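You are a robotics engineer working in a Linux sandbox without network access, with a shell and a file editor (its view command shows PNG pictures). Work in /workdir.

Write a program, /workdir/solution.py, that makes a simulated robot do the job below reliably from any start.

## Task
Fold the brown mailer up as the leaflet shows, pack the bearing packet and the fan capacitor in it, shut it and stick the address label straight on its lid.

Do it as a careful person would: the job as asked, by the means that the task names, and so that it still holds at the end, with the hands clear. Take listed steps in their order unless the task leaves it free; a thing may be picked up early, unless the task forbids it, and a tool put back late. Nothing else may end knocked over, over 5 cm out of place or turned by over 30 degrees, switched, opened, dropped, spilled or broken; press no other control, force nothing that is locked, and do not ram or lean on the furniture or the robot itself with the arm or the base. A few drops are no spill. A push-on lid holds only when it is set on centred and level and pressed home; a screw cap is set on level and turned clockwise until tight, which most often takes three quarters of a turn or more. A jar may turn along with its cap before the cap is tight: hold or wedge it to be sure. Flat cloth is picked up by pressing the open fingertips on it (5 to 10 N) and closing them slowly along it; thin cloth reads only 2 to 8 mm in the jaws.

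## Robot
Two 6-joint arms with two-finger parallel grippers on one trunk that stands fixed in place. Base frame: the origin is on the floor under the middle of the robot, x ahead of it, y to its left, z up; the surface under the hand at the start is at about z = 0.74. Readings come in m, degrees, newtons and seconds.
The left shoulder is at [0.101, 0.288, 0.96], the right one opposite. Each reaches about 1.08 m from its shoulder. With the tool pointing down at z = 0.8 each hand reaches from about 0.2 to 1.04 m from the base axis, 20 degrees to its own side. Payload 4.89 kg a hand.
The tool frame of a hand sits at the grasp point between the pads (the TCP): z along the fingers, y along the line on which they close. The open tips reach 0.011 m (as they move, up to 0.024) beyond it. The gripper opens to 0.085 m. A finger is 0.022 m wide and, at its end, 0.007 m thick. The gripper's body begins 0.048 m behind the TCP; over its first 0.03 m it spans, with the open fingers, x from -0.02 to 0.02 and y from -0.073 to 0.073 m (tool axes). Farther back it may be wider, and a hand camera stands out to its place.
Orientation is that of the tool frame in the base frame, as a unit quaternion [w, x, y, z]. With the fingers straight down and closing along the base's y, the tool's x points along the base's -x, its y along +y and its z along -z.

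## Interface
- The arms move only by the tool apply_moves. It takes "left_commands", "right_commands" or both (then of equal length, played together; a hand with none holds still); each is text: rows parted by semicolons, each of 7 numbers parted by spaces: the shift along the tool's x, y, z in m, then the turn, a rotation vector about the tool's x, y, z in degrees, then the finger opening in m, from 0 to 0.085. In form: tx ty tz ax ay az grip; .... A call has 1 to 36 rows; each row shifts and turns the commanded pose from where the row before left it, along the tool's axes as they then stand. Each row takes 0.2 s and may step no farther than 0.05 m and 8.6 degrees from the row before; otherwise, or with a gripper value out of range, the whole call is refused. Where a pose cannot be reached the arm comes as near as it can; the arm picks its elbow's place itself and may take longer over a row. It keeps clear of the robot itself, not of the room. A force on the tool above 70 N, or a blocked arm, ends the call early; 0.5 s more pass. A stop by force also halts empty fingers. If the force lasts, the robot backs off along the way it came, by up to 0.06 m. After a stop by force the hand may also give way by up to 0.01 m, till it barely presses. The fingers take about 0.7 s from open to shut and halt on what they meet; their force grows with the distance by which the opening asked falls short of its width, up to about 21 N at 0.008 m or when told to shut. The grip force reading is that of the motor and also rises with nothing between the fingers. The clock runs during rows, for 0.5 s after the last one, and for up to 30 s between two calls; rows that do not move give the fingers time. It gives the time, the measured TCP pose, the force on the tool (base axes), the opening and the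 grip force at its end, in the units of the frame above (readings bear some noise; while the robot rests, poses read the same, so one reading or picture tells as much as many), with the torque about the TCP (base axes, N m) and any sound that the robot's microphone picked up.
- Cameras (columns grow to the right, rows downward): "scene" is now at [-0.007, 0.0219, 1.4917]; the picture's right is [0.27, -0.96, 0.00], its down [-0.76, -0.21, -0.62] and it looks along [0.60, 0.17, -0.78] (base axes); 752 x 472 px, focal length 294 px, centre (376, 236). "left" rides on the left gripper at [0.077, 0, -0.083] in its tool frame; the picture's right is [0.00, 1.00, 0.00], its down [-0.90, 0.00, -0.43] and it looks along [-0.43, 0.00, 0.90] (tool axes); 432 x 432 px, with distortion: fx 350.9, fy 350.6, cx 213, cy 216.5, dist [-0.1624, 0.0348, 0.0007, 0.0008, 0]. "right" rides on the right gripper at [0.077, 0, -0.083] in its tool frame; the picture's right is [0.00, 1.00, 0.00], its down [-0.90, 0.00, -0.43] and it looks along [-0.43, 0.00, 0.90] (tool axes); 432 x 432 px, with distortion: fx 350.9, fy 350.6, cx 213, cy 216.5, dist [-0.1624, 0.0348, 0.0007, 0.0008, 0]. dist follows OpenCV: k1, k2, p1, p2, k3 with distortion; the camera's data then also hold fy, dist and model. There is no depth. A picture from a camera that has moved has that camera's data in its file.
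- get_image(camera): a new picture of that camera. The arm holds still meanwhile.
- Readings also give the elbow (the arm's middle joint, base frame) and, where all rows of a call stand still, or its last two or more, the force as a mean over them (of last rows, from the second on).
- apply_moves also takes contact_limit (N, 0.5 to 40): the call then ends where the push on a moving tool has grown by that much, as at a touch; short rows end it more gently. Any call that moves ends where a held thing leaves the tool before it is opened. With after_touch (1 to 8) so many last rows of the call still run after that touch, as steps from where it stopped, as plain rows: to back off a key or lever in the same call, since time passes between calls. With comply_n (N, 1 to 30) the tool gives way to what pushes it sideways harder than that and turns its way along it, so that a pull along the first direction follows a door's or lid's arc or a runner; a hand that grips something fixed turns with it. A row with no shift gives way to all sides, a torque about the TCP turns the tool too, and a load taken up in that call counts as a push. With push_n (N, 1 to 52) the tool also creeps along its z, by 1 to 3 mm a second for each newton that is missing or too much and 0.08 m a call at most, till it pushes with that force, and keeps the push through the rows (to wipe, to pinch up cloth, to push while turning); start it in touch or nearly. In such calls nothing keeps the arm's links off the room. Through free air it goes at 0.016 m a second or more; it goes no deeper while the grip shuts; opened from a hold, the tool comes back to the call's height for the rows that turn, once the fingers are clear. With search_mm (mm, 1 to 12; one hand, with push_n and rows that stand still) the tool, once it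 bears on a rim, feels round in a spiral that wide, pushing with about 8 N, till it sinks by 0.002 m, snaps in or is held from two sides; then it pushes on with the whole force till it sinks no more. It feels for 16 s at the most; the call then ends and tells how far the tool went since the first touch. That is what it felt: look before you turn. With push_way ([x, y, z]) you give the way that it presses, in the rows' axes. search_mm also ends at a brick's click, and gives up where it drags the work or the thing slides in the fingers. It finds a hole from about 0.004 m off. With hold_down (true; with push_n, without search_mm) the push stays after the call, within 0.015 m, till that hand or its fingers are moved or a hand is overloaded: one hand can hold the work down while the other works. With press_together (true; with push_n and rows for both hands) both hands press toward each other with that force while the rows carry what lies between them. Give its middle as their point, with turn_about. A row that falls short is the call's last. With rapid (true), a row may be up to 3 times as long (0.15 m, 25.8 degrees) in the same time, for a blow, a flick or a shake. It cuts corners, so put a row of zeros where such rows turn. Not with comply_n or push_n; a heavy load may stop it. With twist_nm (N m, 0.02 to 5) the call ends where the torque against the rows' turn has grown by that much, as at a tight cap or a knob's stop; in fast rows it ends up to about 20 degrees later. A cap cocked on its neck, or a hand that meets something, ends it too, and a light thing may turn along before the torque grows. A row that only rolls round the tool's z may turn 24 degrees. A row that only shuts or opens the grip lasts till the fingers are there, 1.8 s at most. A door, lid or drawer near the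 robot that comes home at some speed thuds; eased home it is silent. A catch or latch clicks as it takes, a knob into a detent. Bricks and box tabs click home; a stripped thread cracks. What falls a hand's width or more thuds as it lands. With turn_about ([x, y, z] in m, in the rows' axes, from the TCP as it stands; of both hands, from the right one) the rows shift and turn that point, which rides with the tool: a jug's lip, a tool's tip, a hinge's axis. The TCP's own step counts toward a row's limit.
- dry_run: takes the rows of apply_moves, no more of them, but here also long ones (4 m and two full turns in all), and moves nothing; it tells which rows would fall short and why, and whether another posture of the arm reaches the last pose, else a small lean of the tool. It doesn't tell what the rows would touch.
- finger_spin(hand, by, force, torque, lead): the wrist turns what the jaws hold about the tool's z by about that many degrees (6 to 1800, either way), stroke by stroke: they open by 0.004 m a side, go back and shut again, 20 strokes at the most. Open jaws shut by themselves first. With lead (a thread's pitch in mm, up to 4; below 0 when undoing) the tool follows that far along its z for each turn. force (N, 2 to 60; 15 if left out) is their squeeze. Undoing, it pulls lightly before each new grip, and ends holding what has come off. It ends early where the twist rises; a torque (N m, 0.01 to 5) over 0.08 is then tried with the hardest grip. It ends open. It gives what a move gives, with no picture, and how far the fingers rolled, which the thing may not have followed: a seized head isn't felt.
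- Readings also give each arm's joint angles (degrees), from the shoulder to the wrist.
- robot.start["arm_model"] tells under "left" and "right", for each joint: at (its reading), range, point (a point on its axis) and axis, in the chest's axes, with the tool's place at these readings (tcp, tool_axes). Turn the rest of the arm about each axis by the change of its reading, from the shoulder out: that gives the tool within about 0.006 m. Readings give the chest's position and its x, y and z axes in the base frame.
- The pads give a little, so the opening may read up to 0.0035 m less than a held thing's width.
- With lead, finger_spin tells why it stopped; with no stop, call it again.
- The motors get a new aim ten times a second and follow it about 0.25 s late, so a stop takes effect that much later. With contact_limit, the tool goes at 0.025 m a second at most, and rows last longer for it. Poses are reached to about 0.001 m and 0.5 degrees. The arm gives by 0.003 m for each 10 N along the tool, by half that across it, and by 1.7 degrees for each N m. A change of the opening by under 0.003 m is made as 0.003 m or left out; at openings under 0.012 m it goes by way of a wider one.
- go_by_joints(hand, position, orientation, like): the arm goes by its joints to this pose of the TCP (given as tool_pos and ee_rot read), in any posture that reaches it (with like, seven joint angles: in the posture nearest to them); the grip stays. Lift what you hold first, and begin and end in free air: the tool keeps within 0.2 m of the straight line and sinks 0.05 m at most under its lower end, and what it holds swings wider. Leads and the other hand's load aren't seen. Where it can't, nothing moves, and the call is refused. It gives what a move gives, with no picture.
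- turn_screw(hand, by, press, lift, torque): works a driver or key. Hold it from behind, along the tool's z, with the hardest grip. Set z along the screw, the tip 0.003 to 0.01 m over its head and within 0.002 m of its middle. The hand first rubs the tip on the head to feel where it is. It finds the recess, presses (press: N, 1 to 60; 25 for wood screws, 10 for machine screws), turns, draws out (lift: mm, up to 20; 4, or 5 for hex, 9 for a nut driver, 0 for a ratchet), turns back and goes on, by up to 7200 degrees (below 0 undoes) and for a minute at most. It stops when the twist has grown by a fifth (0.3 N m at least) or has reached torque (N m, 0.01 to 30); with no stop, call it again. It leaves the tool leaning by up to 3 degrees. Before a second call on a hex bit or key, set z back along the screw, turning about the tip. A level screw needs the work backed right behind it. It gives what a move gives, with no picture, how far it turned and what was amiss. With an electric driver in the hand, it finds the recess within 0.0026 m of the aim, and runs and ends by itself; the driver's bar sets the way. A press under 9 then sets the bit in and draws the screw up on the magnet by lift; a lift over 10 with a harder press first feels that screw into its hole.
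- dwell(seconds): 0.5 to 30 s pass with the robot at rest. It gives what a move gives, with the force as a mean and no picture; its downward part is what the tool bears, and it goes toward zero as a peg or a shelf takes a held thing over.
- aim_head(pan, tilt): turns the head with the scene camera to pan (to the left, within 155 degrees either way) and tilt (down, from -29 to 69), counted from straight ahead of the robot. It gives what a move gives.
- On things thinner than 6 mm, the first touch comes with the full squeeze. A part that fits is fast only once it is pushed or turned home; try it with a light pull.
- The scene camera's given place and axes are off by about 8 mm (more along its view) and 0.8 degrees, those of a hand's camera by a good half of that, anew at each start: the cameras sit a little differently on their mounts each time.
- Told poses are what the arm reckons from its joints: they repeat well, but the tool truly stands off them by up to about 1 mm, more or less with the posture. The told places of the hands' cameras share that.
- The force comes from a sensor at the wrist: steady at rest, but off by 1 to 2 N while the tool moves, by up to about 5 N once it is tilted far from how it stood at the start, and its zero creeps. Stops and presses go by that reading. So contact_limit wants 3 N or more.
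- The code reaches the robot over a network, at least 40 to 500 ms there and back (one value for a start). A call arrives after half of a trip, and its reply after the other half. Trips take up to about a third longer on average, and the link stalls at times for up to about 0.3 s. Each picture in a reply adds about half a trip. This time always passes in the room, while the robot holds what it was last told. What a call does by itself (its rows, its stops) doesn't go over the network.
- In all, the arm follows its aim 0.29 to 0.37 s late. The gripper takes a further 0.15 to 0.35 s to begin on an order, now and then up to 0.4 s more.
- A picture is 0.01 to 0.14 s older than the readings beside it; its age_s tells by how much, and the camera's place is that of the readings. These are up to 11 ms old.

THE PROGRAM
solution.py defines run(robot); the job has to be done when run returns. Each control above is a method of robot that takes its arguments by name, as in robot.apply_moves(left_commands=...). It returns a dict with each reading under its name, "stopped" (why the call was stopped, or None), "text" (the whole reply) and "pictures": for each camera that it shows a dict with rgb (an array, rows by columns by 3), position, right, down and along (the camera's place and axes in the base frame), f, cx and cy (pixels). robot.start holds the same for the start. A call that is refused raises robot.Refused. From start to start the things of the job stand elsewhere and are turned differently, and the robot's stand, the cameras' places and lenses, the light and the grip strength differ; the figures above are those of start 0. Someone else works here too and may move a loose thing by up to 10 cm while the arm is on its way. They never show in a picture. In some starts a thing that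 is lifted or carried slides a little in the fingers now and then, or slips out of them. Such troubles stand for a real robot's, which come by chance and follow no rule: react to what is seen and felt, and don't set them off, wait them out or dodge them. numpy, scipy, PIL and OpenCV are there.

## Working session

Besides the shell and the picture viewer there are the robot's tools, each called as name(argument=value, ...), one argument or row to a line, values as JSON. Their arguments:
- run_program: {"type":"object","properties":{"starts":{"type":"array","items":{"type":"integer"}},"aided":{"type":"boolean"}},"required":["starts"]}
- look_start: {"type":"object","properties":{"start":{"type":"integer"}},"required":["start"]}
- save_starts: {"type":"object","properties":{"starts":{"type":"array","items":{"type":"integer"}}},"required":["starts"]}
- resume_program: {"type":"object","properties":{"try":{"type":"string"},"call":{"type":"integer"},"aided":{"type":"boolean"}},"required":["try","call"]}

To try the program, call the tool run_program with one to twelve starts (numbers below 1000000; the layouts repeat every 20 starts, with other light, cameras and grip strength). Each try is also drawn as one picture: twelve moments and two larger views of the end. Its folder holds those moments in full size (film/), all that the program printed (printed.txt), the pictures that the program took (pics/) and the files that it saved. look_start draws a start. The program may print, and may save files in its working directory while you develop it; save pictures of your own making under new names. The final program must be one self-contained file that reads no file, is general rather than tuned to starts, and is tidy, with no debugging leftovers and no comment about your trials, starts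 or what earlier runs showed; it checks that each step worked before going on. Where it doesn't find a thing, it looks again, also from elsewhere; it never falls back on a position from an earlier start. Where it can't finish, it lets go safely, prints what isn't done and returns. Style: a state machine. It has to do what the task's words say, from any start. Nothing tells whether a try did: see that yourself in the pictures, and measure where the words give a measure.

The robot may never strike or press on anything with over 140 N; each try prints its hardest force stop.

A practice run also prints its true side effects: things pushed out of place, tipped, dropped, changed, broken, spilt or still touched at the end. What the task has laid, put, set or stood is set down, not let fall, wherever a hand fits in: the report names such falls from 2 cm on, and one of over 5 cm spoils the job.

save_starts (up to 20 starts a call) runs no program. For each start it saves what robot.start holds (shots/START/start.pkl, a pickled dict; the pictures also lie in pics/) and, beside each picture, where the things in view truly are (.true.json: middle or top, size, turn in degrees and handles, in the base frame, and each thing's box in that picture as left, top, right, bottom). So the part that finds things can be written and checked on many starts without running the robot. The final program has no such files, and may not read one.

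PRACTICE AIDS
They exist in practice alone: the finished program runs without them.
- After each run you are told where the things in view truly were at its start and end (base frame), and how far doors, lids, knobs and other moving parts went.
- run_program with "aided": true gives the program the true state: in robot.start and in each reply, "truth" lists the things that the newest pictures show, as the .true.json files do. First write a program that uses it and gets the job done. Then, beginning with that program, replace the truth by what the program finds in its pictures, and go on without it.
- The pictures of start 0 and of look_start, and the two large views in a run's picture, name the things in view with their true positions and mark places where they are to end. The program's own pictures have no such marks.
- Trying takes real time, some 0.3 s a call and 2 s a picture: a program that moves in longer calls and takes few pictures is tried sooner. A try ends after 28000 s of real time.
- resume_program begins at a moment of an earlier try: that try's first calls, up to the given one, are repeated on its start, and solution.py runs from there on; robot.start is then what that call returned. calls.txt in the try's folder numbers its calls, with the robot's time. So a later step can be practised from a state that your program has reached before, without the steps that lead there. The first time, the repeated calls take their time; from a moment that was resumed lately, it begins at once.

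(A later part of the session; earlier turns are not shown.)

```bash
cd /workdir; cat dev/src/e_job.py
```

```text
# ---------------------------------------------------------------- the job

BASE = Frame()
CAMERAS = ("scene", "left", "right")
HAND_CAMERA_ERROR = (4, 4, 5, 0.5, 0.5, 0.5, 0.5)
SCENE_CAMERA_ERROR = (8, 8, 12, 0.8, 0.8, 0.8, 0.5)
PLACE_SPREAD = {"x": 20, "y": 20, "yaw": 10}
GRIP_HEIGHT, CARRY_HEIGHT = 8.0, 85.0
LABEL_HEIGHT, LABEL_PLACE = 70.0, -21.0
PINCHES = [(turn, dip) for dip in (30, 45, 55) for turn in (0, 15, 28)] + [(40, 45), (40, 55)]
EARS = [(name, side) for side in SIDES for name in ("front ear", "back ear")]


def lid_point(slope, out, v=0.0, below=0.0):
    """A point `out` from the lid's hinge and `below` its plane, with the lid at a slope over the opening."""
    return LID_HINGE + vec(-out * cos(slope) - below * sin(slope), v, out * sin(slope) - below * cos(slope))


class Job:
    """A state machine. Each state is a method that returns the name of the next."""

    MOST_VISITS, MOST_TROUBLES = 12, 5

    def __init__(self, robot):
        self.arms = Arms(robot)
        self.mounts = {camera: np.zeros(7) for camera in CAMERAS}
        self.gains = {camera: np.ones(3) for camera in CAMERAS}
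        chest = 1000 * np.array(robot.start["chest position"])
        self.shoulders = {side: chest + 1000 * np.array(robot.start["arm_model"][HAND[side]]["point"][0])
                          for side in SIDES}
        self.state = "survey"
        self.visits, self.troubles = Counter(), Counter()
        self.table = None
        self.site = None
        self.mailer = None
        self.goods = {}
        self.locked = set()
        self.packed = set()
        self.astray, self.chances = None, 0
        self.label = None
        self.stationed = False
        self.pressed_home = False
        self.label_grip = None
        self.labelled = False

    def run(self):
        while self.state != "done":
            self.visits[self.state] += 1
            stuck = self.state != "inspect" and self.visits[self.state] > self.MOST_VISITS
            if stuck or self.troubles[self.state] >= self.MOST_TROUBLES:
                print(f"Gave up at '{self.state}'. Not done: {', '.join(self.left_to_do())}.")
                break
            try:
                self.state = getattr(self, self.state)()
            except (Trouble, ValueError) as trouble:
                print(f"{self.state}: {trouble}")
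                self.troubles[self.state] += 1
                self.let_go()
                self.state = "inspect" if self.label else "survey"
        self.release_label()
        self.let_go()

    def left_to_do(self):
        parts = {"folding": len(self.locked) == 2, **{f"packing the {name}": name in self.packed for name in GOODS},
                 "shutting": self.is_shut(), "labelling": self.labelled}
        return [part for part, done in parts.items() if not done]

    def let_go(self):
        """Frees the hands and takes them out of the way. One that pins the card down goes last."""
        arms = self.arms
        for side in sorted(SIDES, key=lambda side: arms.force(side)[2]):
            arms.resume_from_reading(side)
            try:
                if arms.width(side) > 1.5:
                    arms.move({side: [Pose(grip=min(arms.width(side) + 14, OPEN), rows=4)]})
                arms.rise([side], 30)
                self.stand_aside([side])
            except Trouble as trouble:
                print(f"letting go: {trouble}")

    # ------------------------------------------------------------ looking

    @property
    def frame(self):
        return Frame.of(self.mailer)

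    @property
    def depth(self):
        """How far the middle of the mailer's bottom lies behind the table's edge."""
        return self.table.place_of(self.mailer)[0]

    def angle(self, hinge):
        return self.mailer.get(hinge, 0.0)

    def is_shut(self):
        return self.pressed_home and self.angle("tuck") > 65 and self.slope < 12

    def look(self, *cameras):
        return [View(self.arms.call("get_image", camera=camera)["pictures"][camera], self.mounts[camera],
                     self.gains[camera]) for camera in cameras]

    def go_over(self, poses, slack=150):
        """Takes hands to poses by a way that leads over everything on the table."""
        height = TABLE + (275 if self.mailer and self.angle("back") > 10 and not self.is_shut() else 170)

        def aloft(side, point):
            shoulder = self.shoulders[side][:2]
            share = min(1, EASY_REACH / np.linalg.norm(point[:2] - shoulder))
            return point if point[2] > height - 5 else vec(*shoulder + share * (point[:2] - shoulder), height)

        self.arms.travel({side: [Pose(aloft(side, self.arms.point(side))), pose._replace(point=aloft(side, pose.point)),
                                 pose._replace(rows=2)] for side, pose in poses.items()}, slack=150)
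        self.arms.check_places(poses, slack)

    def stretch(self, state):
        """How far a thing is from the shoulder of the hand that is nearest to it."""
        return np.linalg.norm((state["x"], state["y"]) - self.shoulders[self.nearest_hand(state)][:2])

    def stand_aside(self, sides=SIDES):
        self.go_over({side: tip(BASE, (480, side * 520, 290), lean(), OPEN) for side in sides})

    def descend(self, poses):
        """Lowers open hands round something, and stops short if a fingertip comes down on it."""
        for side in poses:
            self.arms.resume_from_reading(side)
        self.arms.move({side: [pose] for side, pose in poses.items()}, step=4, contact_limit=8)

    def view_mailer(self, tilt=38):
        """Pictures of the mailer from the front and from both sides."""
        frame = Frame(self.mailer["x"], self.mailer["y"], self.table.yaw)
        self.go_over({side: gaze(frame, vec(15, 0, 50), 430, -side * 90, tilt) for side in SIDES})
        return self.look(*CAMERAS)

    def find_mailer(self, views):
        """Brings the mailer's place and angles up to date, also if it has been moved."""
        spreads = {**PLACE_SPREAD, **{hinge: 6 for hinge in MAILER.panels if abs(self.angle(hinge)) > 1}}
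        if "back" in spreads:
            spreads.update(lid=10, tuck=6)
        if self.is_shut():
            spreads = PLACE_SPREAD
            self.mailer.update(front=90, back=90, lid=90, tuck=90)
        state = fit(MAILER, views, self.mailer, spreads)
        if agreement(MAILER, views, state) < 0.55:
            guess = search(MAILER, views, self.mailer, grid(140, 140, 10), np.arange(-45, 46, 5), 9)
            state = max(state, fit(MAILER, views, guess, spreads), key=lambda each: agreement(MAILER, views, each))
        if max(agreement(MAILER, [view], state, 2.5) for view in views) < 0.45:
            raise Trouble("the mailer is not to be seen as expected")
        self.mailer = state

    def confirm_mailer(self):
        """A last look from where the hands are, before they go down to the mailer."""
        before = self.frame
        self.find_mailer(self.look(*CAMERAS))
        if np.abs(before.place_of(self.mailer)).max() > 12:
            raise Trouble("the mailer has been moved")

    def check_fold(self, angles):
        """Looks whether hinges have come to the expected angles, or only part of the way."""
        views = self.view_mailer()
        spreads = {**PLACE_SPREAD, **dict.fromkeys(angles, 10)}
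        guesses = [{hinge: self.angle(hinge) + share * (angle - self.angle(hinge)) for hinge, angle in angles.items()}
                   for share in (1, 0.75, 0.5, 0)]
        states = [fit(MAILER, views, {**self.mailer, **guess}, spreads, (14, 10, 6, 4, 3)) for guess in guesses]
        scores = vec(*(coverage(MAILER, views, state) for state in states))
        scores[0] += 0.2 * np.ptp(scores)
        self.mailer = states[scores.argmax()]
        self.find_mailer(views)
        return self.next_step()

    def find_good(self, name):
        """Spots a good on the table; if the head's camera does not show it, the hands' cameras look too."""
        shape = GOODS[name].shape
        state = spot(shape, self.look("scene"), self.table)
        for side, across in itertools.product(SIDES, (150, 450)):
            if state is None:
                self.stand_aside([-side])
                self.go_over({side: gaze(self.table, vec(200, side * across, 0), 520, 0, 15)})
                state = spot(shape, self.look(HAND[side], "scene"), self.table)
        if state is None:
            raise Trouble(f"the {name} is not to be seen")
        self.goods[name] = state

    def find_label(self):
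        """Looks for the label where it was last seen, and else on all that stands on the table."""
        if self.label and self.look_for_label(self.label):
            return
        islands = sorted(self.survey_site().islands(), key=lambda state: np.hypot(state["x"], state["y"]))
        if not any(self.look_for_label(state) for state in islands if np.hypot(state["x"], state["y"]) < 1100):
            raise Trouble("the label is not to be seen")

    def look_for_label(self, near):
        """Tells whether the label lies near a place. Its u points away from its free end, which faces the robot."""
        side = self.nearest_hand(near)
        self.go_over({side: gaze(Frame(near["x"], near["y"]), LABEL_HEIGHT * UP, 330, 0, 25)})
        views = self.look(HAND[side])
        state = search(LABEL, views, {**near, "z": LABEL_HEIGHT}, grid(120, 120, 5), np.arange(0, 180, 6), 4)
        state = fit(LABEL, views, state, PLACE_SPREAD)
        if agreement(LABEL, views, state, 2) < 0.5:
            return False
        self.label = {**state, "yaw": wrap(state["yaw"], 180)}
        return True

    def survey_site(self):
        self.stand_aside()
        views = self.look(*CAMERAS)
        self.find_mailer(views[:1])
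        for name in GOODS.keys() - self.packed:
            state = spot(GOODS[name].shape, views, self.table)
            if state:
                self.goods[name] = fit(GOODS[name].shape, views, state, PLACE_SPREAD, (4, 3, 3))
            else:
                self.find_good(name)
        return Site(self.table, views, self.mailer, {name: self.goods[name] for name in GOODS.keys() - self.packed})

    # ------------------------------------------------------------ states: finding the way

    def survey(self):
        """Finds the blank, sets the cameras right by it, and finds the table's edge."""
        self.stand_aside()
        if self.visits["survey"] > 1:
            self.arms.call("aim_head", pan=20 * (-1) ** self.visits["survey"], tilt=50)
        views = self.look("scene")
        state = search(MAILER, views, BASE.state(650), grid(300, 450, 25), np.arange(0, 360, 10), 18)
        state = search(MAILER, views, state, grid(24, 24, 6), np.arange(-9, 10, 3), 7)
        middle = Frame(*Frame.of(state).point(BALANCE * ALONG)[:2])
        for outward, distance, yaw, tilt in ((170, 380, 60, 5), (130, 330, 0, 15), (0, 480, -75, 25)):
            self.go_over({side: gaze(middle, vec(-30, side * outward, 0), distance, side * yaw, tilt)
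                          for side in SIDES})
            views += self.look("left", "right")
        errors = []
        for camera, mount in self.mounts.items():
            mount[:] = 0
            errors.append((mount, SCENE_CAMERA_ERROR if camera == "scene" else HAND_CAMERA_ERROR))
        state = fit(MAILER, views, state, PLACE_SPREAD, (30, 20, 12, 8, 5, 4, 3, 3), errors)
        if agreement(MAILER, views, state) < 0.55:
            raise Trouble("the blank is not to be seen")
        edge = search(TABLE_EDGE, views[:1], middle.state(-170), grid(200, 0, 4), np.arange(-20, 21), 8)
        edge = fit(TABLE_EDGE, views, edge, {"x": 20, "yaw": 5})
        if agreement(TABLE_EDGE, views, edge) < 0.3:
            raise Trouble("the table's edge is not to be seen")
        for camera, mount in self.mounts.items():
            self.gains[camera] *= colour_gain([view for view in views if view.mount is mount], state)
        self.mailer = state
        self.table = Frame.of(edge)
        self.find_label()
        return "bring_to_edge"

    def inspect(self):
        try:
            self.find_mailer(self.view_mailer())
        except Trouble:
            self.stand_aside()
            views = self.look("scene")
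            self.mailer = search(MAILER, views, self.mailer, grid(300, 400, 16), np.arange(-60, 61, 10), 12)
            self.find_mailer(views)
            self.find_mailer(self.view_mailer())
        return self.next_step()

    def next_step(self):
        """The first step of the job that is not yet done."""
        if len(self.locked) < 2:
            return self.next_fold()
        if self.slope > 70 and (self.depth < BOX_DEPTH - 15 or len(self.packed) == len(GOODS) and not self.stationed):
            return "move_box"
        if len(self.packed) < len(GOODS):
            return "pack"
        if not self.is_shut():
            return "shut_lid" if self.slope < 62 else "fold_wings"
        if not self.labelled:
            return "lay_label" if self.label_grip else "peel_label"
        return "press_label"

    def next_fold(self):
        """The next step toward the tray. A wall that later folds build on is bent again only if it has sunk far."""
        off, skew = self.depth - OVERHANG_DEPTH, abs(wrap(self.mailer["yaw"] - self.table.yaw))
        if self.angle("back") < 10 and not (-5 < off < 3 and skew < 1.2):
            return "bring_to_edge"
        if not (-16 < off < 20 and skew < 8):
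            return "square_up"
        if not self.locked:
            if self.angle("back") < (79 if self.angle("front") < 30 else 60):
                return "fold_back_wall"
            if self.angle("front") < (79 if max(map(self.angle, EARS)) < 30 else 60):
                return "fold_front_wall"
            if min(map(self.angle, EARS)) < 65:
                return "fold_ears"
        return "fold_side_wall" if self.flap_depth < self.flap_limit else "square_up"

    @property
    def open_side(self):
        return RIGHT if LEFT in self.locked else LEFT

    @property
    def flap_depth(self):
        """How far the middle of the next side flap's end lies behind the table's edge."""
        return self.table.local(self.frame.point(self.open_side * 230 * ACROSS))[0]

    @property
    def flap_limit(self):
        """The depth up to which a finger fits under the flap's corner. A failed try makes it stricter."""
        return 28.5 - 4 * min(self.troubles["fold_side_wall"], 2)

    # ------------------------------------------------------------ states: sliding the blank to the edge

    def bring_to_edge(self):
        """Slides the blank, a stroke at a time, till it juts over the edge with its lid away from it."""
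        site = self.site = self.survey_site()
        u, v, yaw = self.table.place_of(self.mailer)
        pushable = abs(yaw) < 15 and CORNER[1] * abs(sin(yaw)) - 4 < u - OVERHANG_DEPTH < 115
        handy = [name for name, state in site.goods.items()
                 if self.stretch(state) < EASY_REACH and not self.is_on_blank(state)]
< truncated lines 314-743 >
...  return self.gripping(name, self.grip_frame(side, name), (z + CARD * in_box) * UP, spare, rows)

        self.go_over({side: over(55, spare)}, slack=6)
        if not in_box:
            views = self.look(HAND[side])
            state = fit(shape, views, self.goods[name], PLACE_SPREAD, (20, 12, 8, 5))
            if agreement(shape, views, state, 3) < 0.3:
                raise Trouble(f"the {name} is not where it was")
            self.goods[name] = state
        arms.travel({side: [over(26, spare, 2)]})
        self.descend({side: over(0, spare)})
        arms.move({side: [over(0, 8, 2), over(0, -9, 5)]})
        self.carry(side, name, [over(25, None, 4)])

    def holds(self, side, name):
        return abs(self.arms.width(side) - GOODS[name].length) < 5

    def carry(self, side, name, way):
        """Takes a good along a way, and checks at each bend that it is still in the fingers."""
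        for pose in way:
            if self.holds(side, name):
                self.arms.travel({side: [pose]}, step=25)
        if not self.holds(side, name):
            raise Trouble(f"the {name} is not in the fingers")

    def carry_over(self, side, name, frame, place):
        """Carries a good to above a place, over the box's walls and round its upright lid."""
        goal = self.gripping(name, frame, vec(*place[:2], CARRY_HEIGHT), rows=2)
        start, end = (self.frame.local(point) for point in (self.arms.point(side), goal.point))
        bends = [start[:2]]
        if self.locked:
            outer, order = (start, 1) if abs(start[1]) + start[0] > abs(end[1]) + end[0] else (end, -1)
            flank = np.copysign(max(abs(outer[1]), 270), outer[1])
            round_lid = [(outer[0], flank), (-30, flank)] if outer[0] > -30 else []
            bends += (round_lid + [(-30, 0)])[::order]
        way = [Pose(self.frame.point((*bend, end[2])), goal.axes if index else None)
               for index, bend in enumerate(bends)]
        self.carry(side, name, way + [goal])

    def set_down(self, side, name, frame, place, shove=0.0):
        """Lowers a good onto a place till it touches, slides it on along u by `shove` and lets it go."""
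        arms = self.arms
        self.carry(side, name, [self.gripping(name, frame, place + 28 * UP, rows=5)])
        touched = arms.touch(side, self.gripping(name, frame, place - 4 * UP))
        height = arms.point(side)[2] - self.gripping(name, frame, place).point[2]
        if touched and height > (23 if self.packed else 12):
            raise Trouble(f"the {name} came down on something")
        if self.holds(side, name):
            self.astray = None
        arms.move({side: [Pose(arms.point(side) + frame.axes @ (shove, 0, 0.7)),
                          Pose(grip=GOODS[name].length + 9.0, rows=4)]}, step=3)
        self.goods[name] = frame.state(place[0] + shove, place[1], 90)
        arms.rise([side], 110)

    def put_on_table(self, side, name, frame):
        self.carry_over(side, name, frame, np.zeros(3))
        self.set_down(side, name, frame, np.zeros(3))

    def stow(self, side, name):
        berth = vec(*GOODS[name].berth, CARD)
        self.carry_over(side, name, self.frame, berth)
        self.confirm_mailer()
        self.carry(side, name, [self.gripping(name, self.frame, vec(*berth[:2], BOX_TOP + 10))])
        self.set_down(side, name, self.frame, berth, GOODS[name].shove)

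    # ------------------------------------------------------------ states: shutting

    @property
    def slope(self):
        """The angle between the lid and the box's opening."""
        return 180 - self.angle("back") - self.angle("lid")

    def fold_wings(self):
        """Pinches both wings, folds them in and lowers the lid till the side walls trap them."""
        arms, start = self.arms, self.slope

        def on_wing(side, slope, angle, grip, out=80, rows=1):
            place = lid_point(slope, out, side * (WING_HINGE + 30 * cos(angle)), 30 * sin(angle))
            axes = lean_out(side, slope - 90, 0, angle - 90)
            return tip(self.frame, place, axes, max(grip, CARD), rows=rows)._replace(grip=grip)

        wings = {side: self.angle(("wing", side)) + 3 for side in SIDES}
        self.go_over({side: on_wing(side, start, wings[side], 30, 150) for side in SIDES}, slack=6)
        arms.travel({side: [on_wing(side, start, wings[side], 30)] for side in SIDES}, step=15)
        arms.move({side: [on_wing(side, start, wings[side], 0, rows=6)] for side in SIDES})
        if not all(1.5 < arms.width(side) < 5 for side in SIDES):
            raise Trouble("the wings are not in the fingers")
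        arms.move({side: [on_wing(side, max(start, 75), angle, 0) for angle in np.linspace(wings[side], 95, 19)]
                   for side in SIDES})
        slopes = np.linspace(max(start, 75), 33, 13)
        arms.move({side: [on_wing(side, slope, 95 if slope > 45 else 91, 0) for slope in slopes] for side in SIDES})
        arms.wait(6)
        arms.move({side: [on_wing(side, 33, 91, 14, out, 4) for out in (80, 135, 160)] for side in SIDES})
        arms.travel({side: [tip(self.frame, vec(-80, side * 170, 200), lean_out(side, -25, 15))] for side in SIDES})
        return self.check_fold({"lid": 37, ("wing", LEFT): 87, ("wing", RIGHT): 87})

    def shut_lid(self):
        """Bends the tuck flap, guides it in behind the front wall and presses the lid home."""
        if self.slope > 28:
            self.bend_tuck(LEFT)
            self.guide_tuck(RIGHT)
        else:
            self.go_over({RIGHT: self.on_lid(RIGHT, 40)})
        self.press_lid(RIGHT)
        return self.check_fold({"lid": 180 - self.angle("back"), "tuck": 90})

    def on_lid(self, side, slope, gap=0.0):
        axes, normal = lean_out(side, 25, 15, -90), vec(sin(slope), 0, cos(slope))
        return tip(self.frame, lid_point(slope, 80, side * 40, -CARD / 2 - gap - tip_radius(axes, normal)), axes)

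    def bend_tuck(self, side):
        """Pushes the tuck flap's edge toward the lid's hinge, with the other hand behind the box."""
        arms, frame = self.arms, self.frame
        backing = lean_out(-side, 25, 45)
        behind = vec(HALF_DEPTH + CARD / 2 + tip_radius(backing, ALONG), 0, 56)
        start, bent = self.slope, self.angle("tuck")

        def on_edge(slope, bend, gap=0.0):
            edge = lid_point(slope, LID + TUCK * cos(bend), below=TUCK * sin(bend))
            tilt = np.interp(bend, (0, 6, 22, 48, 75, 108), (0, 0, 8, 22, 36, 50))
            return tip(frame, edge, lean(slope + 7 - tilt), 40, at=(-PAD_HALF_WIDTH - gap, 0, -16))

        self.go_over({side: tip(frame, vec(-110, side * 60, 260), lean(10), 40),
                      -side: tip(frame, vec(60, -side * 170, 200), lean_out(-side, 10, 30))})
        arms.travel({side: [on_edge(start, bent, 40), on_edge(start, bent, 10)._replace(rows=3)],
                     -side: [tip(frame, vec(110, -side * 100, 130), backing), tip(frame, behind + 15 * ALONG, backing),
                             tip(frame, behind, backing, rows=4)]})
        free = arms.force(side)
        chord = frame.axes @ vec(-cos(start), 0, sin(start))
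        for gap in np.arange(7.5, -12, -1.5):
            arms.move({side: [on_edge(start, bent, gap)]})
            if (arms.force(side) - free) @ chord > (5 if bent < 20 else 2):
                break
        else:
            raise Trouble("the tuck flap's edge is not to be felt")
        slopes = 48, 42, 37, 39, 41, 42, 42, 42, 41, 40, 39
        bends = 3, 4, 6, 22, 35, 48, 60, 75, 90, 100, 108
        arms.move({side: [on_edge(slope, bend, gap * max(0, 1 - bend / 90) - 0.5)
                          for slope, bend in zip(slopes, bends) if bend > bent]}, step=5)
        arms.wait(3)

    def guide_tuck(self, side):
        """Lowers the lid while the other hand's finger, on the front wall, serves as a shoehorn."""
        arms, frame = self.arms, self.frame

        def shoehorn(tilt, u=-55.0, z=61.0, rows=1):
            return tip(frame, vec(u, 0, z), lean(tilt), 40, at=(-PAD_HALF_WIDTH, 0, 0), rows=rows)

        arms.move({-side: [shoehorn(-2, z=70, rows=4), shoehorn(-2, rows=4)]})
        arms.travel({side: [tip(frame, vec(110, side * 40, 130), lean_out(side, 25, 35, -20)),
                            self.on_lid(side, 50, 25), self.on_lid(side, 45)]})
        for slope, tilt in ((35, -4), (28, -8), (20, -12), (12, -12)):
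            arms.move({side: [self.on_lid(side, slope)], -side: [shoehorn(tilt)]}, step=4)
            if np.linalg.norm(arms.force(side)) > 25:
                raise Trouble("the tuck flap jams")
        arms.move({-side: [shoehorn(-12, -68, 72, 4), tip(frame, vec(-110, -side * 60, 140), lean(-10), 40)]})

    def press_lid(self, side):
        """Presses the lid down till it stops, and feels whether that is level with the walls."""
        arms = self.arms
        arms.move({side: [self.on_lid(side, slope) for slope in (12, 6, 2)]}, step=3)
        arms.touch(side, self.on_lid(side, -8), 6)
        self.pressed_home = arms.point(side)[2] < self.on_lid(side, -1).point[2]
        arms.wait(5)
        arms.move({side: [self.on_lid(side, 8), self.on_lid(side, 30)]}, step=5)

    # ------------------------------------------------------------ states: labelling

    @staticmethod
    def pinching(side, turn, dip=30):
        """The axes of a hand with one finger above the label's end and one below, turned in the pads' plane."""
        return rotation(vec(sin(dip), 0, cos(dip)) * turn) @ lean_out(side, dip - 90, 0, -90)

    def peel_label(self):
        """Peels the label off its feeder by its free end, from straight ahead if the arm has room for that."""
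        self.find_label()
        arms, frame, side = self.arms, Frame.of(self.label), self.nearest_hand(self.label)

        def at(u, z, grip, rows=1):
            place = vec(u + 0.2 * (dip - 30) - 0.03 * turn, 0, z)
            return tip(frame, place, self.pinching(side, side * turn, dip), grip, rows=rows)

        self.stand_aside([side])
        for turn, dip in PINCHES:
            if arms.can_follow(side, [at(-95, 200, 34), at(-95, 130, 34), at(-66, 73, 34), at(-29, 75, 34)]):
                break
        else:
            raise Trouble("the label is out of reach")
        self.go_over({side: at(-90, 130, 34)}, slack=6)
        views = self.look(HAND[side])
        state = fit(LABEL, views, search(LABEL, views, self.label, grid(40, 40, 4), (0,), 4), PLACE_SPREAD)
        if agreement(LABEL, views, state, 2.5) < 0.4 or np.abs(frame.place_of(state)).max() > 9:
            raise Trouble("the label has been moved")
        arms.travel({side: [at(-62, 75, 34, 3), at(-29, 75, 34, 8)]})
        arms.move({side: [at(-29, 75, grip, 2) for grip in (28, 22, 16, 10, 0, 0, 0)]})
        self.label_grip = side, side * turn
        arms.kept_shut.add(side)
        arms.move({side: [at(-29, 84, 0, 5), at(-35, 112, 0, 10), at(-60, 160, 0, 8)]})
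        return "lay_label"

    def look_at_held_label(self, side, turn):
        """Holds the label over the lid. Tells the hand's turn that sets it straight, and its shift in the fingers."""
        for yaw, tilt in ((90, 12), (120, 30), (90, 45)):
            frame, pinch = self.frame, vec(-15, LABEL_PLACE, 130)
            self.go_over({side: tip(frame, pinch, self.pinching(side, turn)),
                          -side: gaze(frame, vec(15, LABEL_PLACE, 110), 280, side * yaw, tilt)})
            views = self.look(HAND[-side])
            hanging = {**frame.state(*pinch[:2]), "z": pinch[2], "pitch": LABEL_DROOP}
            state = search(HELD_LABEL, views, hanging, grid(20, 20, 4), (0,), 4)
            state = fit(HELD_LABEL, views, state, {"x": 10, "y": 10, "pitch": 5, "label": 10}, (20, 12, 8, 5, 4, 3))
            if agreement(HELD_LABEL, views, state, 2.5) > 0.45:
                self.find_mailer(views)
                u, v, _ = frame.place_of(state) - pinch * (1, 1, 0)
                return turn - state["label"], rotation(-UP * state["label"]) @ vec(u / cos(LABEL_DROOP), v, 0)
        self.release_label()
        raise Trouble("the label is not in the fingers")

    def release_label(self):
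        self.label_grip = None
        self.arms.kept_shut.clear()

    def lay_label(self):
        """Sets the label's far end on the lid, pins it with the other hand and draws the fingers off it."""
        side = self.label_grip[0]
        turn, shift = self.look_at_held_label(*self.label_grip)
        arms, frame = self.arms, self.frame
        pressing, free = lean_out(-side, 15, 15, -90), LABEL_FREE - 1 + shift[0]

        def at(z, grip=0.0, back=0.0, rows=3):
            z += 0.1 * abs(turn)
            u = 45 - np.sqrt(free ** 2 - min(z - BOX_TOP, 0.75 * free) ** 2) - back
            return tip(frame, vec(u, LABEL_PLACE - shift[1], z), self.pinching(side, turn), grip, rows=rows)

        def on_lid(z):
            return tip(frame, vec(25, LABEL_PLACE, z + tip_radius(pressing, UP)), pressing)

        arms.travel({side: [at(z) for z in (130, 120, 110, 100, 90, 80, 75)]})
        arms.travel({-side: [tip(frame, vec(50, LABEL_PLACE - side * 30, 170), pressing), on_lid(BOX_TOP + 8)]})
        arms.touch(-side, on_lid(BOX_TOP - 8))
        arms.bear_down(-side, 7)
        self.release_label()
        self.labelled = True
        arms.move({side: [at(78, 8, 0, 4), at(78, 8, 12, 4), at(78, 8, 30, 6), at(100, 8, 70, 6)]})
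        arms.rise([-side], 30)
        self.stand_aside([side])
        return "press_label"

    def find_stuck_label(self):
        """The label's place on the lid."""
        for tilt in (38, 48):
            views = self.view_mailer(tilt)
            self.find_mailer(views)
            state = {**self.frame.state(0, LABEL_PLACE), "z": BOX_TOP - 1}
            state = search(STUCK_LABEL, views[1:], state, grid(40, 40, 4), np.arange(-30, 31, 5), 4)
            state = fit(STUCK_LABEL, views[1:], state, PLACE_SPREAD)
            if max(agreement(STUCK_LABEL, [view], state, 2.5) for view in views[1:]) > 0.55:
                return state
        self.labelled = False
        raise Trouble("the label is not on the lid")

    def press_label(self):
        """Dabs the label on all over, and checks how it lies."""
        arms, frame = self.arms, Frame.of(self.find_stuck_label())

        def over(u, z, grip, rows=1):
            return tip(frame, vec(u, 0, BOX_TOP + z), lean(), grip, rows=rows)

        self.stand_aside([RIGHT])
        self.go_over({LEFT: over(36, 25, 10)})
        for grip, u in itertools.product((10, 42), (36, 18, 0, -18, -36)):
            arms.travel({LEFT: [over(u, 6, grip, 4)]})
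            arms.touch(LEFT, over(u, -9, grip))
            arms.rise([LEFT], 10)
        skew = self.frame.place_of(self.find_stuck_label())[2]
        if abs(skew) > 5:
            print(f"The label is stuck on, but {abs(skew):.0f} degrees off straight.")
        return "done" if self.check_fold({"lid": 90}) == "press_label" else "inspect"


def run(robot):
    Job(robot).run()
```

```bash
cd /workdir; sed -n 310,540p dev/src/e_job.py
```

```text
        u, v, yaw = self.table.place_of(self.mailer)
        pushable = abs(yaw) < 15 and CORNER[1] * abs(sin(yaw)) - 4 < u - OVERHANG_DEPTH < 115
        handy = [name for name, state in site.goods.items()
                 if self.stretch(state) < EASY_REACH and not self.is_on_blank(state)]
        roomy = len(handy) == len(site.goods) and folding_room(site, handy, vec(v))[0] > 0
        if pushable and roomy and abs(self.mailer["y"] - 40) < 175:
            goal = np.linspace((u, v, yaw), (OVERHANG_DEPTH - PLAY, v, 0), 12)
            self.slide(PUSH, [self.table.state(*place) for place in goal])
            return "inspect"
        for count in range(len(handy), -1, -1):
            for staying in itertools.combinations(handy, count):
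                strokes = plan_slide(site, self.mailer, staying, self.shoulders)
                if strokes and count < len(site.goods):
                    self.park(min(site.goods.keys() - staying, key=lambda name: site.goods[name]["x"]), site, strokes)
                elif strokes:
                    self.slide(*strokes[0])
                if strokes:
                    return "bring_to_edge"
        raise Trouble("there is no room to turn the blank")

    def is_on_blank(self, state):
        place = tuple(self.frame.place_of(state)[:2])
        return any(cv2.pointPolygonTest(np.float32(panel.outline), place, True) > -28
                   for panel in MAILER.panels.values())

    def slide(self, cage, states):
        """Sets the fingertips into two corners of the blank and leads it through these states."""
        arms = self.arms
        axes = lean(yaw=0 if abs(cage.easy) < 90 else 180)

        def fingers(state, side, height, gap=0.0, rows=1):
            corner = cage.corners[side]
            return tip(Frame.of(state), corner + gap * np.sign(corner) + height * UP, axes, rows=rows)

        self.go_over({side: fingers(self.mailer, side, 50, 4) for side in SIDES}, slack=6)
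        self.confirm_mailer()
        arms.travel({side: [fingers(self.mailer, side, 8, 4, 3)] for side in SIDES})
        for side in SIDES:
            over_table = self.table.local(arms.point(side))[0] > 0
            if not (over_table and arms.touch(side, fingers(self.mailer, side, -4, 4), 3)):
                arms.move({side: [fingers(self.mailer, side, 0, 4, 3)]})
        way, stops, stop = [dict(self.mailer), *states], 0, ""
        while way and stops < 25:
            heights = {side: arms.point(side)[2] - fingers(way[0], side, 0).point[2] for side in SIDES}
            if max(heights.values()) > CARD - 1:
                break
            # A fingertip has to bear on the table, or it rides up on the card. One that snags is eased for a step.
            press = {side: -0.4 if HAND[side] in stop else 1.0 for side in SIDES}
            try:
                arms.move({side: [fingers(way[0], side, max(heights[side], -1) - press[side], rows=2)]
                           for side in SIDES}, step=10)
                self.mailer.update(way.pop(0))
                stop = ""
            except Trouble as trouble:
                stops, stop = stops + 1, str(trouble)
        arms.rise(SIDES, 60)

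    def park(self, name, site, strokes):
        side = self.nearest_hand(site.goods[name])
        place = plan_parking(site, name, strokes, self.shoulders[side])
        self.look_closely(side, name)
        self.pick(side, name)
        self.put_on_table(side, name, Frame.of(self.table.state(*place)))

    def nearest_hand(self, state):
        return LEFT if state["y"] > 0 else RIGHT

    # ------------------------------------------------------------ states: folding the tray

    def hold(self, side, u, v, axes, force=30, start=110):
        """Pins the card to the table with a fingertip."""
        touch = vec(u, v, CARD - 1 + tip_radius(axes, UP))
        self.arms.travel({side: [tip(self.frame, vec(u, v, start), axes), tip(self.frame, touch + 12 * UP, axes)]})
        self.arms.travel({side: [tip(self.frame, touch, axes, rows=4)]})
        self.arms.bear_down(side, force)

    def fold_back_wall(self):
        """Tips the blank over the edge to get a finger under the lid, then overbends the back wall."""
        arms, frame, edge = self.arms, self.frame, -self.depth
        tipping, pressing = lean(-12, 0, 90), lean(10, 10, -110)

        def seesaw(angle):
            normal = vec(-sin(angle), 0, cos(angle))
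            place = vec(edge - 80 * cos(angle), -40, -80 * sin(angle))
            return tip(frame, place + normal * (CARD + tip_radius(tipping, normal)), tipping)

        def behind(angle, out):
            """A point `out` from the bottom along the back wall and the sagging lid, and the normal there."""
            sag = angle + max(out - WALL, 0) / 12
            place = vec(HALF_DEPTH, 0, CARD / 2) + min(out, WALL) * vec(cos(angle), 0, sin(angle))
            return place + max(out - WALL, 0) * vec(cos(sag), 0, sin(sag)), vec(sin(sag), 0, -cos(sag))

        def under_wing(angle):
            place, normal = behind(angle, 135)
            gap = np.interp(angle, (20, 40, 60, 80), (22, 18, 14, 11))
            return tip(frame, place + 108 * ACROSS + gap * normal, lean(0, 65, 90 - angle))

        def on_back(angle, out, v, axes):
            place, normal = behind(angle, out)
            return tip(frame, place + v * ACROSS + normal * (CARD / 2 + tip_radius(axes, normal)), axes)

        scooping = lean(0, 65, 70)
        self.go_over({RIGHT: tip(frame, vec(edge - 80, -40, 60), tipping),
                      LEFT: tip(frame, vec(185, 200, 120), scooping)})
        arms.travel({RIGHT: [seesaw(-8)], LEFT: [tip(frame, vec(185, 180, 30), scooping)]})
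        arms.travel({RIGHT: [seesaw(angle) for angle in range(-6, 21, 2)]})
        arms.travel({LEFT: [tip(frame, vec(185, 108, 30), scooping)]}, step=20)
        arms.travel({RIGHT: [*map(seesaw, range(18, -9, -2)), tip(frame, vec(edge - 80, -40, 100), tipping)]})
        self.hold(RIGHT, 10, -60, lean(-20, -20, 30))
        arms.travel({LEFT: [under_wing(angle) for angle in (*range(20, 91, 5), *range(85, 34, -5))]})
        arms.rise([RIGHT], 90)
        self.hold(RIGHT, -5, -150, lean(0, -30, 90))
        rising = [under_wing(angle) for angle in range(40, 126, 5)]
        sliding = [on_back(125, 125, 70, lean(5, 48, -65)), on_back(125, 100, 35, lean(10, 25, -100)),
                   on_back(125, 70, 10, pressing), on_back(125, 48, 0, pressing)]
        bending = [on_back(angle, 48, 0, pressing) for angle in range(130, 161, 5)]
        arms.travel({LEFT: rising})
        arms.move({LEFT: sliding}, step=15)
        arms.move({LEFT: bending}, step=3)
        arms.wait(8)
        arms.move({LEFT: (rising[5:] + sliding + bending)[::-1]}, step=15)
        arms.travel({LEFT: [Pose(arms.point(LEFT) + frame.axes @ (0, 100, 50))]})
        arms.rise([RIGHT], 150)
        return self.check_fold({"back": 88, ("wing", LEFT): 8, **{("back ear", side): -16 for side in SIDES}})

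    def fold_front_wall(self):
        """Lifts the front wall from below, where it juts over the edge, and overbends it."""
        arms, frame = self.arms, self.frame
        lifting, holding, v = lean(-13), lean(-10, 25), -40

        def on_wall(angle, gap=0.0):
            out, deep = (60.4, np.interp(angle, (0, 30, 90), (21, 17, 13.4))) if angle <= 105 else (47, 0)
            place = vec(-HALF_DEPTH - out * cos(angle) - CARD / 2 * sin(angle) - gap, v,
                        CARD / 2 + out * sin(angle) - CARD / 2 * cos(angle))
            return tip(frame, place, lifting, at=(-PAD_HALF_WIDTH, 0, -deep))

        self.go_over({LEFT: tip(frame, vec(-20, 90, 170), holding), RIGHT: tip(frame, vec(-146, v - 40, 170), lifting)})
        arms.travel({RIGHT: [tip(frame, vec(-146, v, 60), lifting), tip(frame, vec(-140, v, -19), lifting)]})
        self.hold(LEFT, 15, 60, holding, 35)
        arms.travel({RIGHT: [on_wall(0, 2), on_wall(0, -0.5)]}, step=4)
        arms.move({RIGHT: [on_wall(angle) for angle in (5, 10, 20, 40)]}, step=4)
        arms.move({RIGHT: [on_wall(angle) for angle in range(45, 136, 5)]}, step=8)
        arms.move({RIGHT: [on_wall(155)]}, step=2)
        arms.wait(8)
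        arms.move({RIGHT: [*map(on_wall, range(155, 69, -5)), tip(frame, vec(-100, v, 100), lifting)]})
        arms.rise([LEFT], 100)
        return self.check_fold({"front": 88, **{("front ear", side): -18 for side in SIDES}})

    def fold_ears(self):
        """Sweeps the two ears of one side inward, well past their place."""
        arms, frame = self.arms, self.frame
        side = min(EARS, key=lambda ear: self.angle(ear) > 65)[1]
        holding, waiting = lean_out(-side, -12, 12), lean_out(side, 0, 20)
        self.go_over({side: tip(frame, vec(-40, side * 210, 170), waiting),
                      -side: tip(frame, vec(-15, -side * 40, 170), holding)})
        self.hold(-side, 8, -side * 15, holding, start=130)
        for end, wall in ((-1, "front"), (1, "back")):
            self.sweep_ear(side, end, self.angle(wall))
        arms.rise([-side], 130)
        return self.check_fold({("front ear", side): 83, ("back ear", side): 83})

    def sweep_ear(self, side, end, wall):
        arms, frame = self.arms, self.frame
        upward, inward, outward = vec(end * cos(wall), 0, sin(wall)), vec(-end * sin(wall), 0, cos(wall)), side * ACROSS

        def hand(angle):
            if end > 0:
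                return lean_out(side, *blend(angle, {0: (10, 45, 30), 90: (-4, 48, 0), 145: (-6, 50, 0)}))
            return lean_out(side, *blend(angle, {0: (0, slant), 55: ((20 - slant) / 3, 20), 100: (0, 20)}))

        def on_ear(angle, gap=0.0, height=None):
            height = height or np.interp(angle, (0, 90, 145), (27 - slant / 4, 28, 13))
            normal = outward * sin(angle) - inward * cos(angle)
            place = vec(end * HALF_DEPTH, side * EAR_HINGE, CARD / 2) + height * upward
            place += 40 * (outward * cos(angle) + inward * sin(angle))
            return tip(frame, place + normal * (CARD / 2 + gap + tip_radius(hand(angle), normal)), hand(angle))

        # Close to the robot the arm has room at a front ear only if the hand slants less.
        for slant in (20, 8, -4, -14):
            places = [(115, 215, 110), (112, 190, 25)] if end > 0 else [(-105, 130, 110)]
            approach = [tip(frame, vec(u, side * v, z), hand(0)) for u, v, z in places] + [on_ear(-22, 9)]
            if end > 0 or arms.can_follow(side, approach + [on_ear(angle) for angle in range(0, 151, 15)]):
                break
        arms.travel({side: approach})
        arms.travel({side: [on_ear(angle) for angle in range(-20, 91, 10)]})
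        arms.move({side: [on_ear(angle) for angle in (100, 110, 120, 130, 140, 145)]})
        arms.wait(4)
        arms.move({side: [on_ear(angle, height=13) for angle in range(145, 79, -10)] + [on_ear(70, 5, 13)]})
        arms.travel({side: [Pose(arms.point(side) + frame.axes @ (0, side * 70, 100))]})

    def fold_side_wall(self):
        """Raises a side flap, rolls it over the ears and presses its tabs into the bottom."""
        arms, frame = self.arms, self.frame
        side = self.open_side
        lifting = lean_out(side, 0, 35)
        reaching = lifting @ rotation(10 * ACROSS)
        spot_u, spot_v, holding = (6, 40, (-8, 12, -90)) if self.locked else (2, 30, (-10, 12, -40))
        holding = lean_out(-side, *holding)
        clear = -np.clip(self.flap_depth + 28, 52, 58)

        def under_flap(angle):
            outward, normal = vec(0, side * cos(angle), sin(angle)), vec(0, side * sin(angle), -cos(angle))
            hinge = vec(np.interp(angle, (15, 85), (clear, 0)), side * HALF_WIDTH, CARD / 2)
            if angle <= 55:
                at = (0, -side * 2 * PAD, -np.interp(angle, (0, 55), (26, 22)))
                return tip(frame, hinge + 132 * outward + CARD / 2 * normal, reaching if angle < 50 else lifting, at=at)
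            gap = np.interp(angle, (55, 90), (13, 7))
            return tip(frame, hinge + 110 * outward + (CARD / 2 + gap) * normal, lifting)

        def rolling(angle, grip=60.0):
            """The inner finger on the inner wall, which stands at this angle from flat."""
            axes = lean_out(side, 0, np.interp(angle, (90, 180, 220), (35, 15, 0)))
            top = np.clip((angle - 90) / 2, 0, 90)
            normal = vec(0, side * sin(angle), -cos(angle))
            place = vec(0, side * HALF_WIDTH, WALL_TOP) + RIM * vec(0, -side * sin(top), cos(top))
            place += 45 * vec(0, side * cos(angle), sin(angle))
            place += normal * (CARD / 2 + PAD / 2 * abs(normal @ axes[:, 1]))
            return tip(frame, place, axes, grip, at=(0, -side * (grip + PAD) / 2, 0))

        def astride(grip, z, tilt=0, rows=4):
            """The outer finger's pad on the outer wall."""
            return tip(frame, vec(0, side * 100.2, z), lean_out(side, 0, tilt), grip, (0, side * grip / 2, 0), rows)

        self.go_over({side: tip(frame, vec(clear, side * 250, 140), reaching),
                      -side: tip(frame, vec(-15, -side * 70, 170), holding)})
        self.hold(-side, spot_u, -side * spot_v, holding, start=130)
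        arms.travel({side: [tip(frame, vec(clear - 4, side * 252, 15), reaching)]})
        self.descend({side: tip(frame, vec(clear - 4, side * 252, -20), reaching)})
        arms.travel({side: [under_flap(0)]}, step=20)
        arms.move({side: [under_flap(angle) for angle in range(5, 86, 5)]}, step=20)
        arms.move({side: [rolling(80, grip) for grip in (12, 24, 36, 48, 60, 60, 60)]})
```

```bash
cd /workdir; sed -n 540,750p dev/src/e_job.py
```

```text
        arms.move({side: [rolling(80, grip) for grip in (12, 24, 36, 48, 60, 60, 60)]})
        arms.move({side: [rolling(angle) for angle in range(85, 181, 5)]})
        arms.move({side: [astride(60, 50, 14, 2), astride(55, 48, 12)]})
        free = arms.force(side)[2]
        for way in (((50, 43, 8), (44, 38, 4)), ((36, 33), (28, 30)), ((24, 29), (24, 22), (27, 16))):
            arms.move({side: [astride(*pose) for pose in way]})
            if abs(arms.force(side)[2] - free) > 30:
                raise Trouble("the side wall jams")
        for squeeze in (7, 4, 0):
            if not self.has_clicked(side):
                way = (20, 16), (14, 17), (10, 18), (squeeze, 19), (12, 18), (22, 18)
                arms.move({side: [astride(*pose) for pose in way]})
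        arms.move({side: [Pose(grip=30.0, rows=4)]})
        arms.rise([side], 75)
        if not self.has_clicked(side):
            arms.travel({side: [tip(frame, vec(0, side * 92, BOX_TOP + 12), lean(), rows=6)]})
            arms.touch(side, tip(frame, vec(0, side * 92, BOX_TOP - 10), lean()), 12)
            self.has_clicked(side)
        arms.rise(SIDES, 130)
        return self.check_fold({("outer", side): 90, ("top", side): 83, ("inner", side): 97})

    def square_up(self):
        """Takes the half folded mailer by its front wall and sets it straight at the table's edge again."""
        arms, side, wall = self.arms, -self.nearest_hand(self.mailer), self.angle("front")
        if wall < 60:
            raise Trouble("the half folded mailer has left its place at the edge")

        def on_wall(state, out, grip, rows=1):
            place = vec(-HALF_DEPTH - out * cos(wall), 0, CARD / 2 + out * sin(wall))
            return tip(Frame.of(state), place, lean_out(side, wall - 90, 0, -90), grip, rows=rows)

        self.stand_aside([-side])
        self.go_over({side: on_wall(self.mailer, 90, 30)}, slack=6)
        self.descend({side: on_wall(self.mailer, 38, 30)})
        arms.move({side: [on_wall(self.mailer, 38, 0, 6)]})
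        if not 1.5 < arms.width(side) < 5:
            raise Trouble("the front wall is not in the fingers")
        start = self.table.place_of(self.mailer)
        way = [self.table.state(*place) for place in np.linspace(start, (self.flap_limit - 7, start[1], 0), 12)]
        arms.move({side: [on_wall(state, 38, 0) for state in way] + [Pose(rows=3), Pose(grip=30.0, rows=4)]}, step=4)
        self.mailer.update(way[-1])
        arms.rise([side], 60)
        return "inspect"

    def has_clicked(self, side):
        """Tells whether both tabs of a side wall have been heard to click home."""
        if side not in self.locked and self.arms.heard.count("click") >= 2:
            self.locked.add(side)
            self.arms.heard = ""
        return side in self.locked

    # ------------------------------------------------------------ states: packing

    def move_box(self):
        """Moves the open box: first back from the edge, and once packed to its station."""
        if len(self.packed) < len(GOODS):
            self.carry_box(SIDES, self.table.state(BOX_DEPTH, self.table.place_of(self.mailer)[1]))
        else:
            self.carry_box(SIDES, plan_station(self.site, self.label, self.nearest_hand(self.label)))
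            self.stationed = True
        return "inspect"

    def carry_box(self, sides, goal):
        """Carries the open box by its side walls."""
        arms = self.arms

        def on_wall(state, side, z, grip, rows=1):
            return tip(Frame.of(state), vec(-5, side * 95.3, z), lean(), grip, rows=rows)

        self.go_over({side: on_wall(self.mailer, side, 90, 34) for side in sides}, slack=6)
        self.confirm_mailer()
        self.descend({side: on_wall(self.mailer, side, 36, 34) for side in sides})
        arms.move({side: [on_wall(self.mailer, side, 36, 9, 5)._replace(grip=0.0)] for side in sides})
        if not all(6 < arms.width(side) < 13 for side in sides):
            raise Trouble("the side walls are not in the fingers")
        way = np.linspace(self.table.place_of(self.mailer), self.table.place_of(goal), 10)
        states = [(self.table.state(*place), 39) for place in way] + [(goal, 36)]
        arms.move({side: [on_wall(state, side, z, 9, 2)._replace(grip=0.0) for state, z in states] for side in sides})
        arms.move({side: [Pose(grip=34.0, rows=4)] for side in sides})
        self.mailer.update(goal)
        arms.rise(sides, 80)

    def pack(self):
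        """Looks what lies in the box already, and puts the next good in."""
        if self.astray:
            return "retrieve"
        if self.visits["pack"] > 1:
            self.look_into_box()
        if len(self.packed) == len(GOODS):
            return "inspect"
        name = next(name for name in GOODS if name not in self.packed)
        self.astray, self.chances = name, 7
        self.stand_aside()
        self.find_good(name)
        if self.is_in_box(self.goods[name]):
            self.packed.add(name)
            return "pack"
        side = self.nearest_hand(self.goods[name])
        self.look_closely(side, name)
        self.pick(side, name)
        try:
            self.stow(side, name)
        except Trouble:
            if self.holds(side, name):
                self.put_on_table(side, name, self.grip_frame(side, name))
            raise
        return "pack"

    def retrieve(self):
        """Sees to a good that has slipped out at the box, till the fingers fit round it and can set it down."""
        name, frame = self.astray, self.frame
        self.chances -= 1
        found = self.find_at_box(name)
        if not found or self.chances < 0:
            if found:
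                print(f"The {name} has slipped out of the fingers and lies where it fell.")
            self.astray = None
            return "pack"
        self.goods[name], flat = found
        u, v, _ = frame.place_of(self.goods[name])
        side, berth = LEFT if v > 0 else RIGHT, vec(*GOODS[name].berth, CARD)
        if not flat:
            self.draw(vec(u, v), vec(u, v + side * (50 if abs(v) > HALF_WIDTH else -50)))
        elif abs(v) > HALF_WIDTH:
            self.stand_aside([side])
            self.carry_box([-side], frame.state(0, v - side * 220))
        elif abs(v) > 30 or u < berth[0] - 45:
            self.draw(vec(u, v), vec(min(berth[0], 0), 0))
        else:
            self.packed.discard(name)
            self.pick(LEFT, name)
            self.set_down(LEFT, name, frame, berth, GOODS[name].shove)
        return "retrieve" if self.astray else "pack"

    def find_at_box(self, name):
        """The patch of a good that lies in or beside the box, seen at last from straight above."""
        self.stand_aside([RIGHT])
        across = 70 * self.nearest_hand(self.goods[name])
        for _ in range(2):
            self.go_over({LEFT: gaze(self.frame, vec(30, across, 20), 335, 0, 10)})
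            found = patch(GOODS[name].shape, *self.look("left"), self.frame)
            across = self.frame.place_of(found[0])[1] if found else -across
        return found

    def draw(self, start, goal):
        """Presses the fingertips on what lies at a place and draws it along. What stands on edge topples."""
        arms, frame = self.arms, self.frame
        axes = lean(np.clip(-start[0] / 4, -8, 8), 0, -90)
        self.go_over({LEFT: tip(frame, vec(*start, BOX_TOP + 30), axes)}, slack=6)
        if arms.touch(LEFT, tip(frame, vec(*start, 12), axes)):
            arms.bear_down(LEFT, 5, [Pose(arms.point(LEFT) + frame.axes @ (*goal - start, 0))])
        arms.rise([LEFT], 90)

    def is_in_box(self, state):
        return np.all(np.abs(self.frame.place_of(state)[:2]) < (HALF_DEPTH - 8, HALF_WIDTH - 16))

    def look_into_box(self):
        """Notes the goods that lie in the box. It looks from more sides while one that was put in is missing."""
        self.stand_aside([RIGHT])
        for yaw, tilt in ((0, 5), (-90, 15), (45, 12)):
            self.go_over({LEFT: gaze(self.frame, 10 * UP, 330, yaw, tilt)})
            views = self.look("left")
            for name in GOODS.keys() - self.packed:
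                shape, turns = GOODS[name].shape, np.arange(0, GOODS[name].period, 10)
                state = search(shape, views, {**self.frame.state(), "z": CARD}, grid(76, 76, 4), turns, 4)
                state = fit(shape, views, state, PLACE_SPREAD)
                if self.is_in_box(state) and agreement(shape, views, state, 2.5) > 0.35:
                    self.packed.add(name)
                    self.goods[name] = state
            if not any(self.is_in_box(self.goods[name]) for name in GOODS.keys() - self.packed):
                return

    def look_closely(self, side, name):
        """Brings a good's place on the table up to date with a hand's camera."""
        shape, state = GOODS[name].shape, self.goods[name]
        tilt = np.interp(self.stretch(state), (640, 900), (5, 45))
        self.go_over({side: gaze(Frame(state["x"], state["y"]), 10 * UP, 300, 0, tilt)})
        views = self.look(HAND[side])
        state = search(shape, views, state, grid(40, 40, 4), np.arange(0, GOODS[name].period, 10), 4)
        state = fit(shape, views, state, PLACE_SPREAD)
        if agreement(shape, views, state, 2.5) < 0.4:
            raise Trouble(f"the {name} is not where it was")
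        self.goods[name] = state

    def grip_frame(self, side, name):
        """Axes under a good whose v lies along its length, turned as suits the hand."""
        state = self.goods[name]
        easy = 0 if self.is_in_box(state) else -side * 20
        return Frame(state["x"], state["y"], easy + wrap(state["yaw"] + 90 - easy, GOODS[name].period))

    @staticmethod
    def gripping(name, frame, place, spare=None, rows=1):
        """The pose of a hand round a good that stands at a place, opened by `spare` more than its length."""
        good = GOODS[name]
        pose = tip(frame, place + GRIP_HEIGHT * UP, lean(good.lean), good.length, rows=rows)
        return pose._replace(grip=None if spare is None else good.length + spare)

    def pick(self, side, name):
        """Grips a good across its length and lifts it a little."""
        arms, shape, in_box = self.arms, GOODS[name].shape, self.is_in_box(self.goods[name])
        spare = 12 if in_box else 24

        def over(z, spare, rows=1):
            return self.gripping(name, self.grip_frame(side, name), (z + CARD * in_box) * UP, spare, rows)

        self.go_over({side: over(55, spare)}, slack=6)
        if not in_box:
            views = self.look(HAND[side])
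            state = fit(shape, views, self.goods[name], PLACE_SPREAD, (20, 12, 8, 5))
            if agreement(shape, views, state, 3) < 0.3:
                raise Trouble(f"the {name} is not where it was")
```

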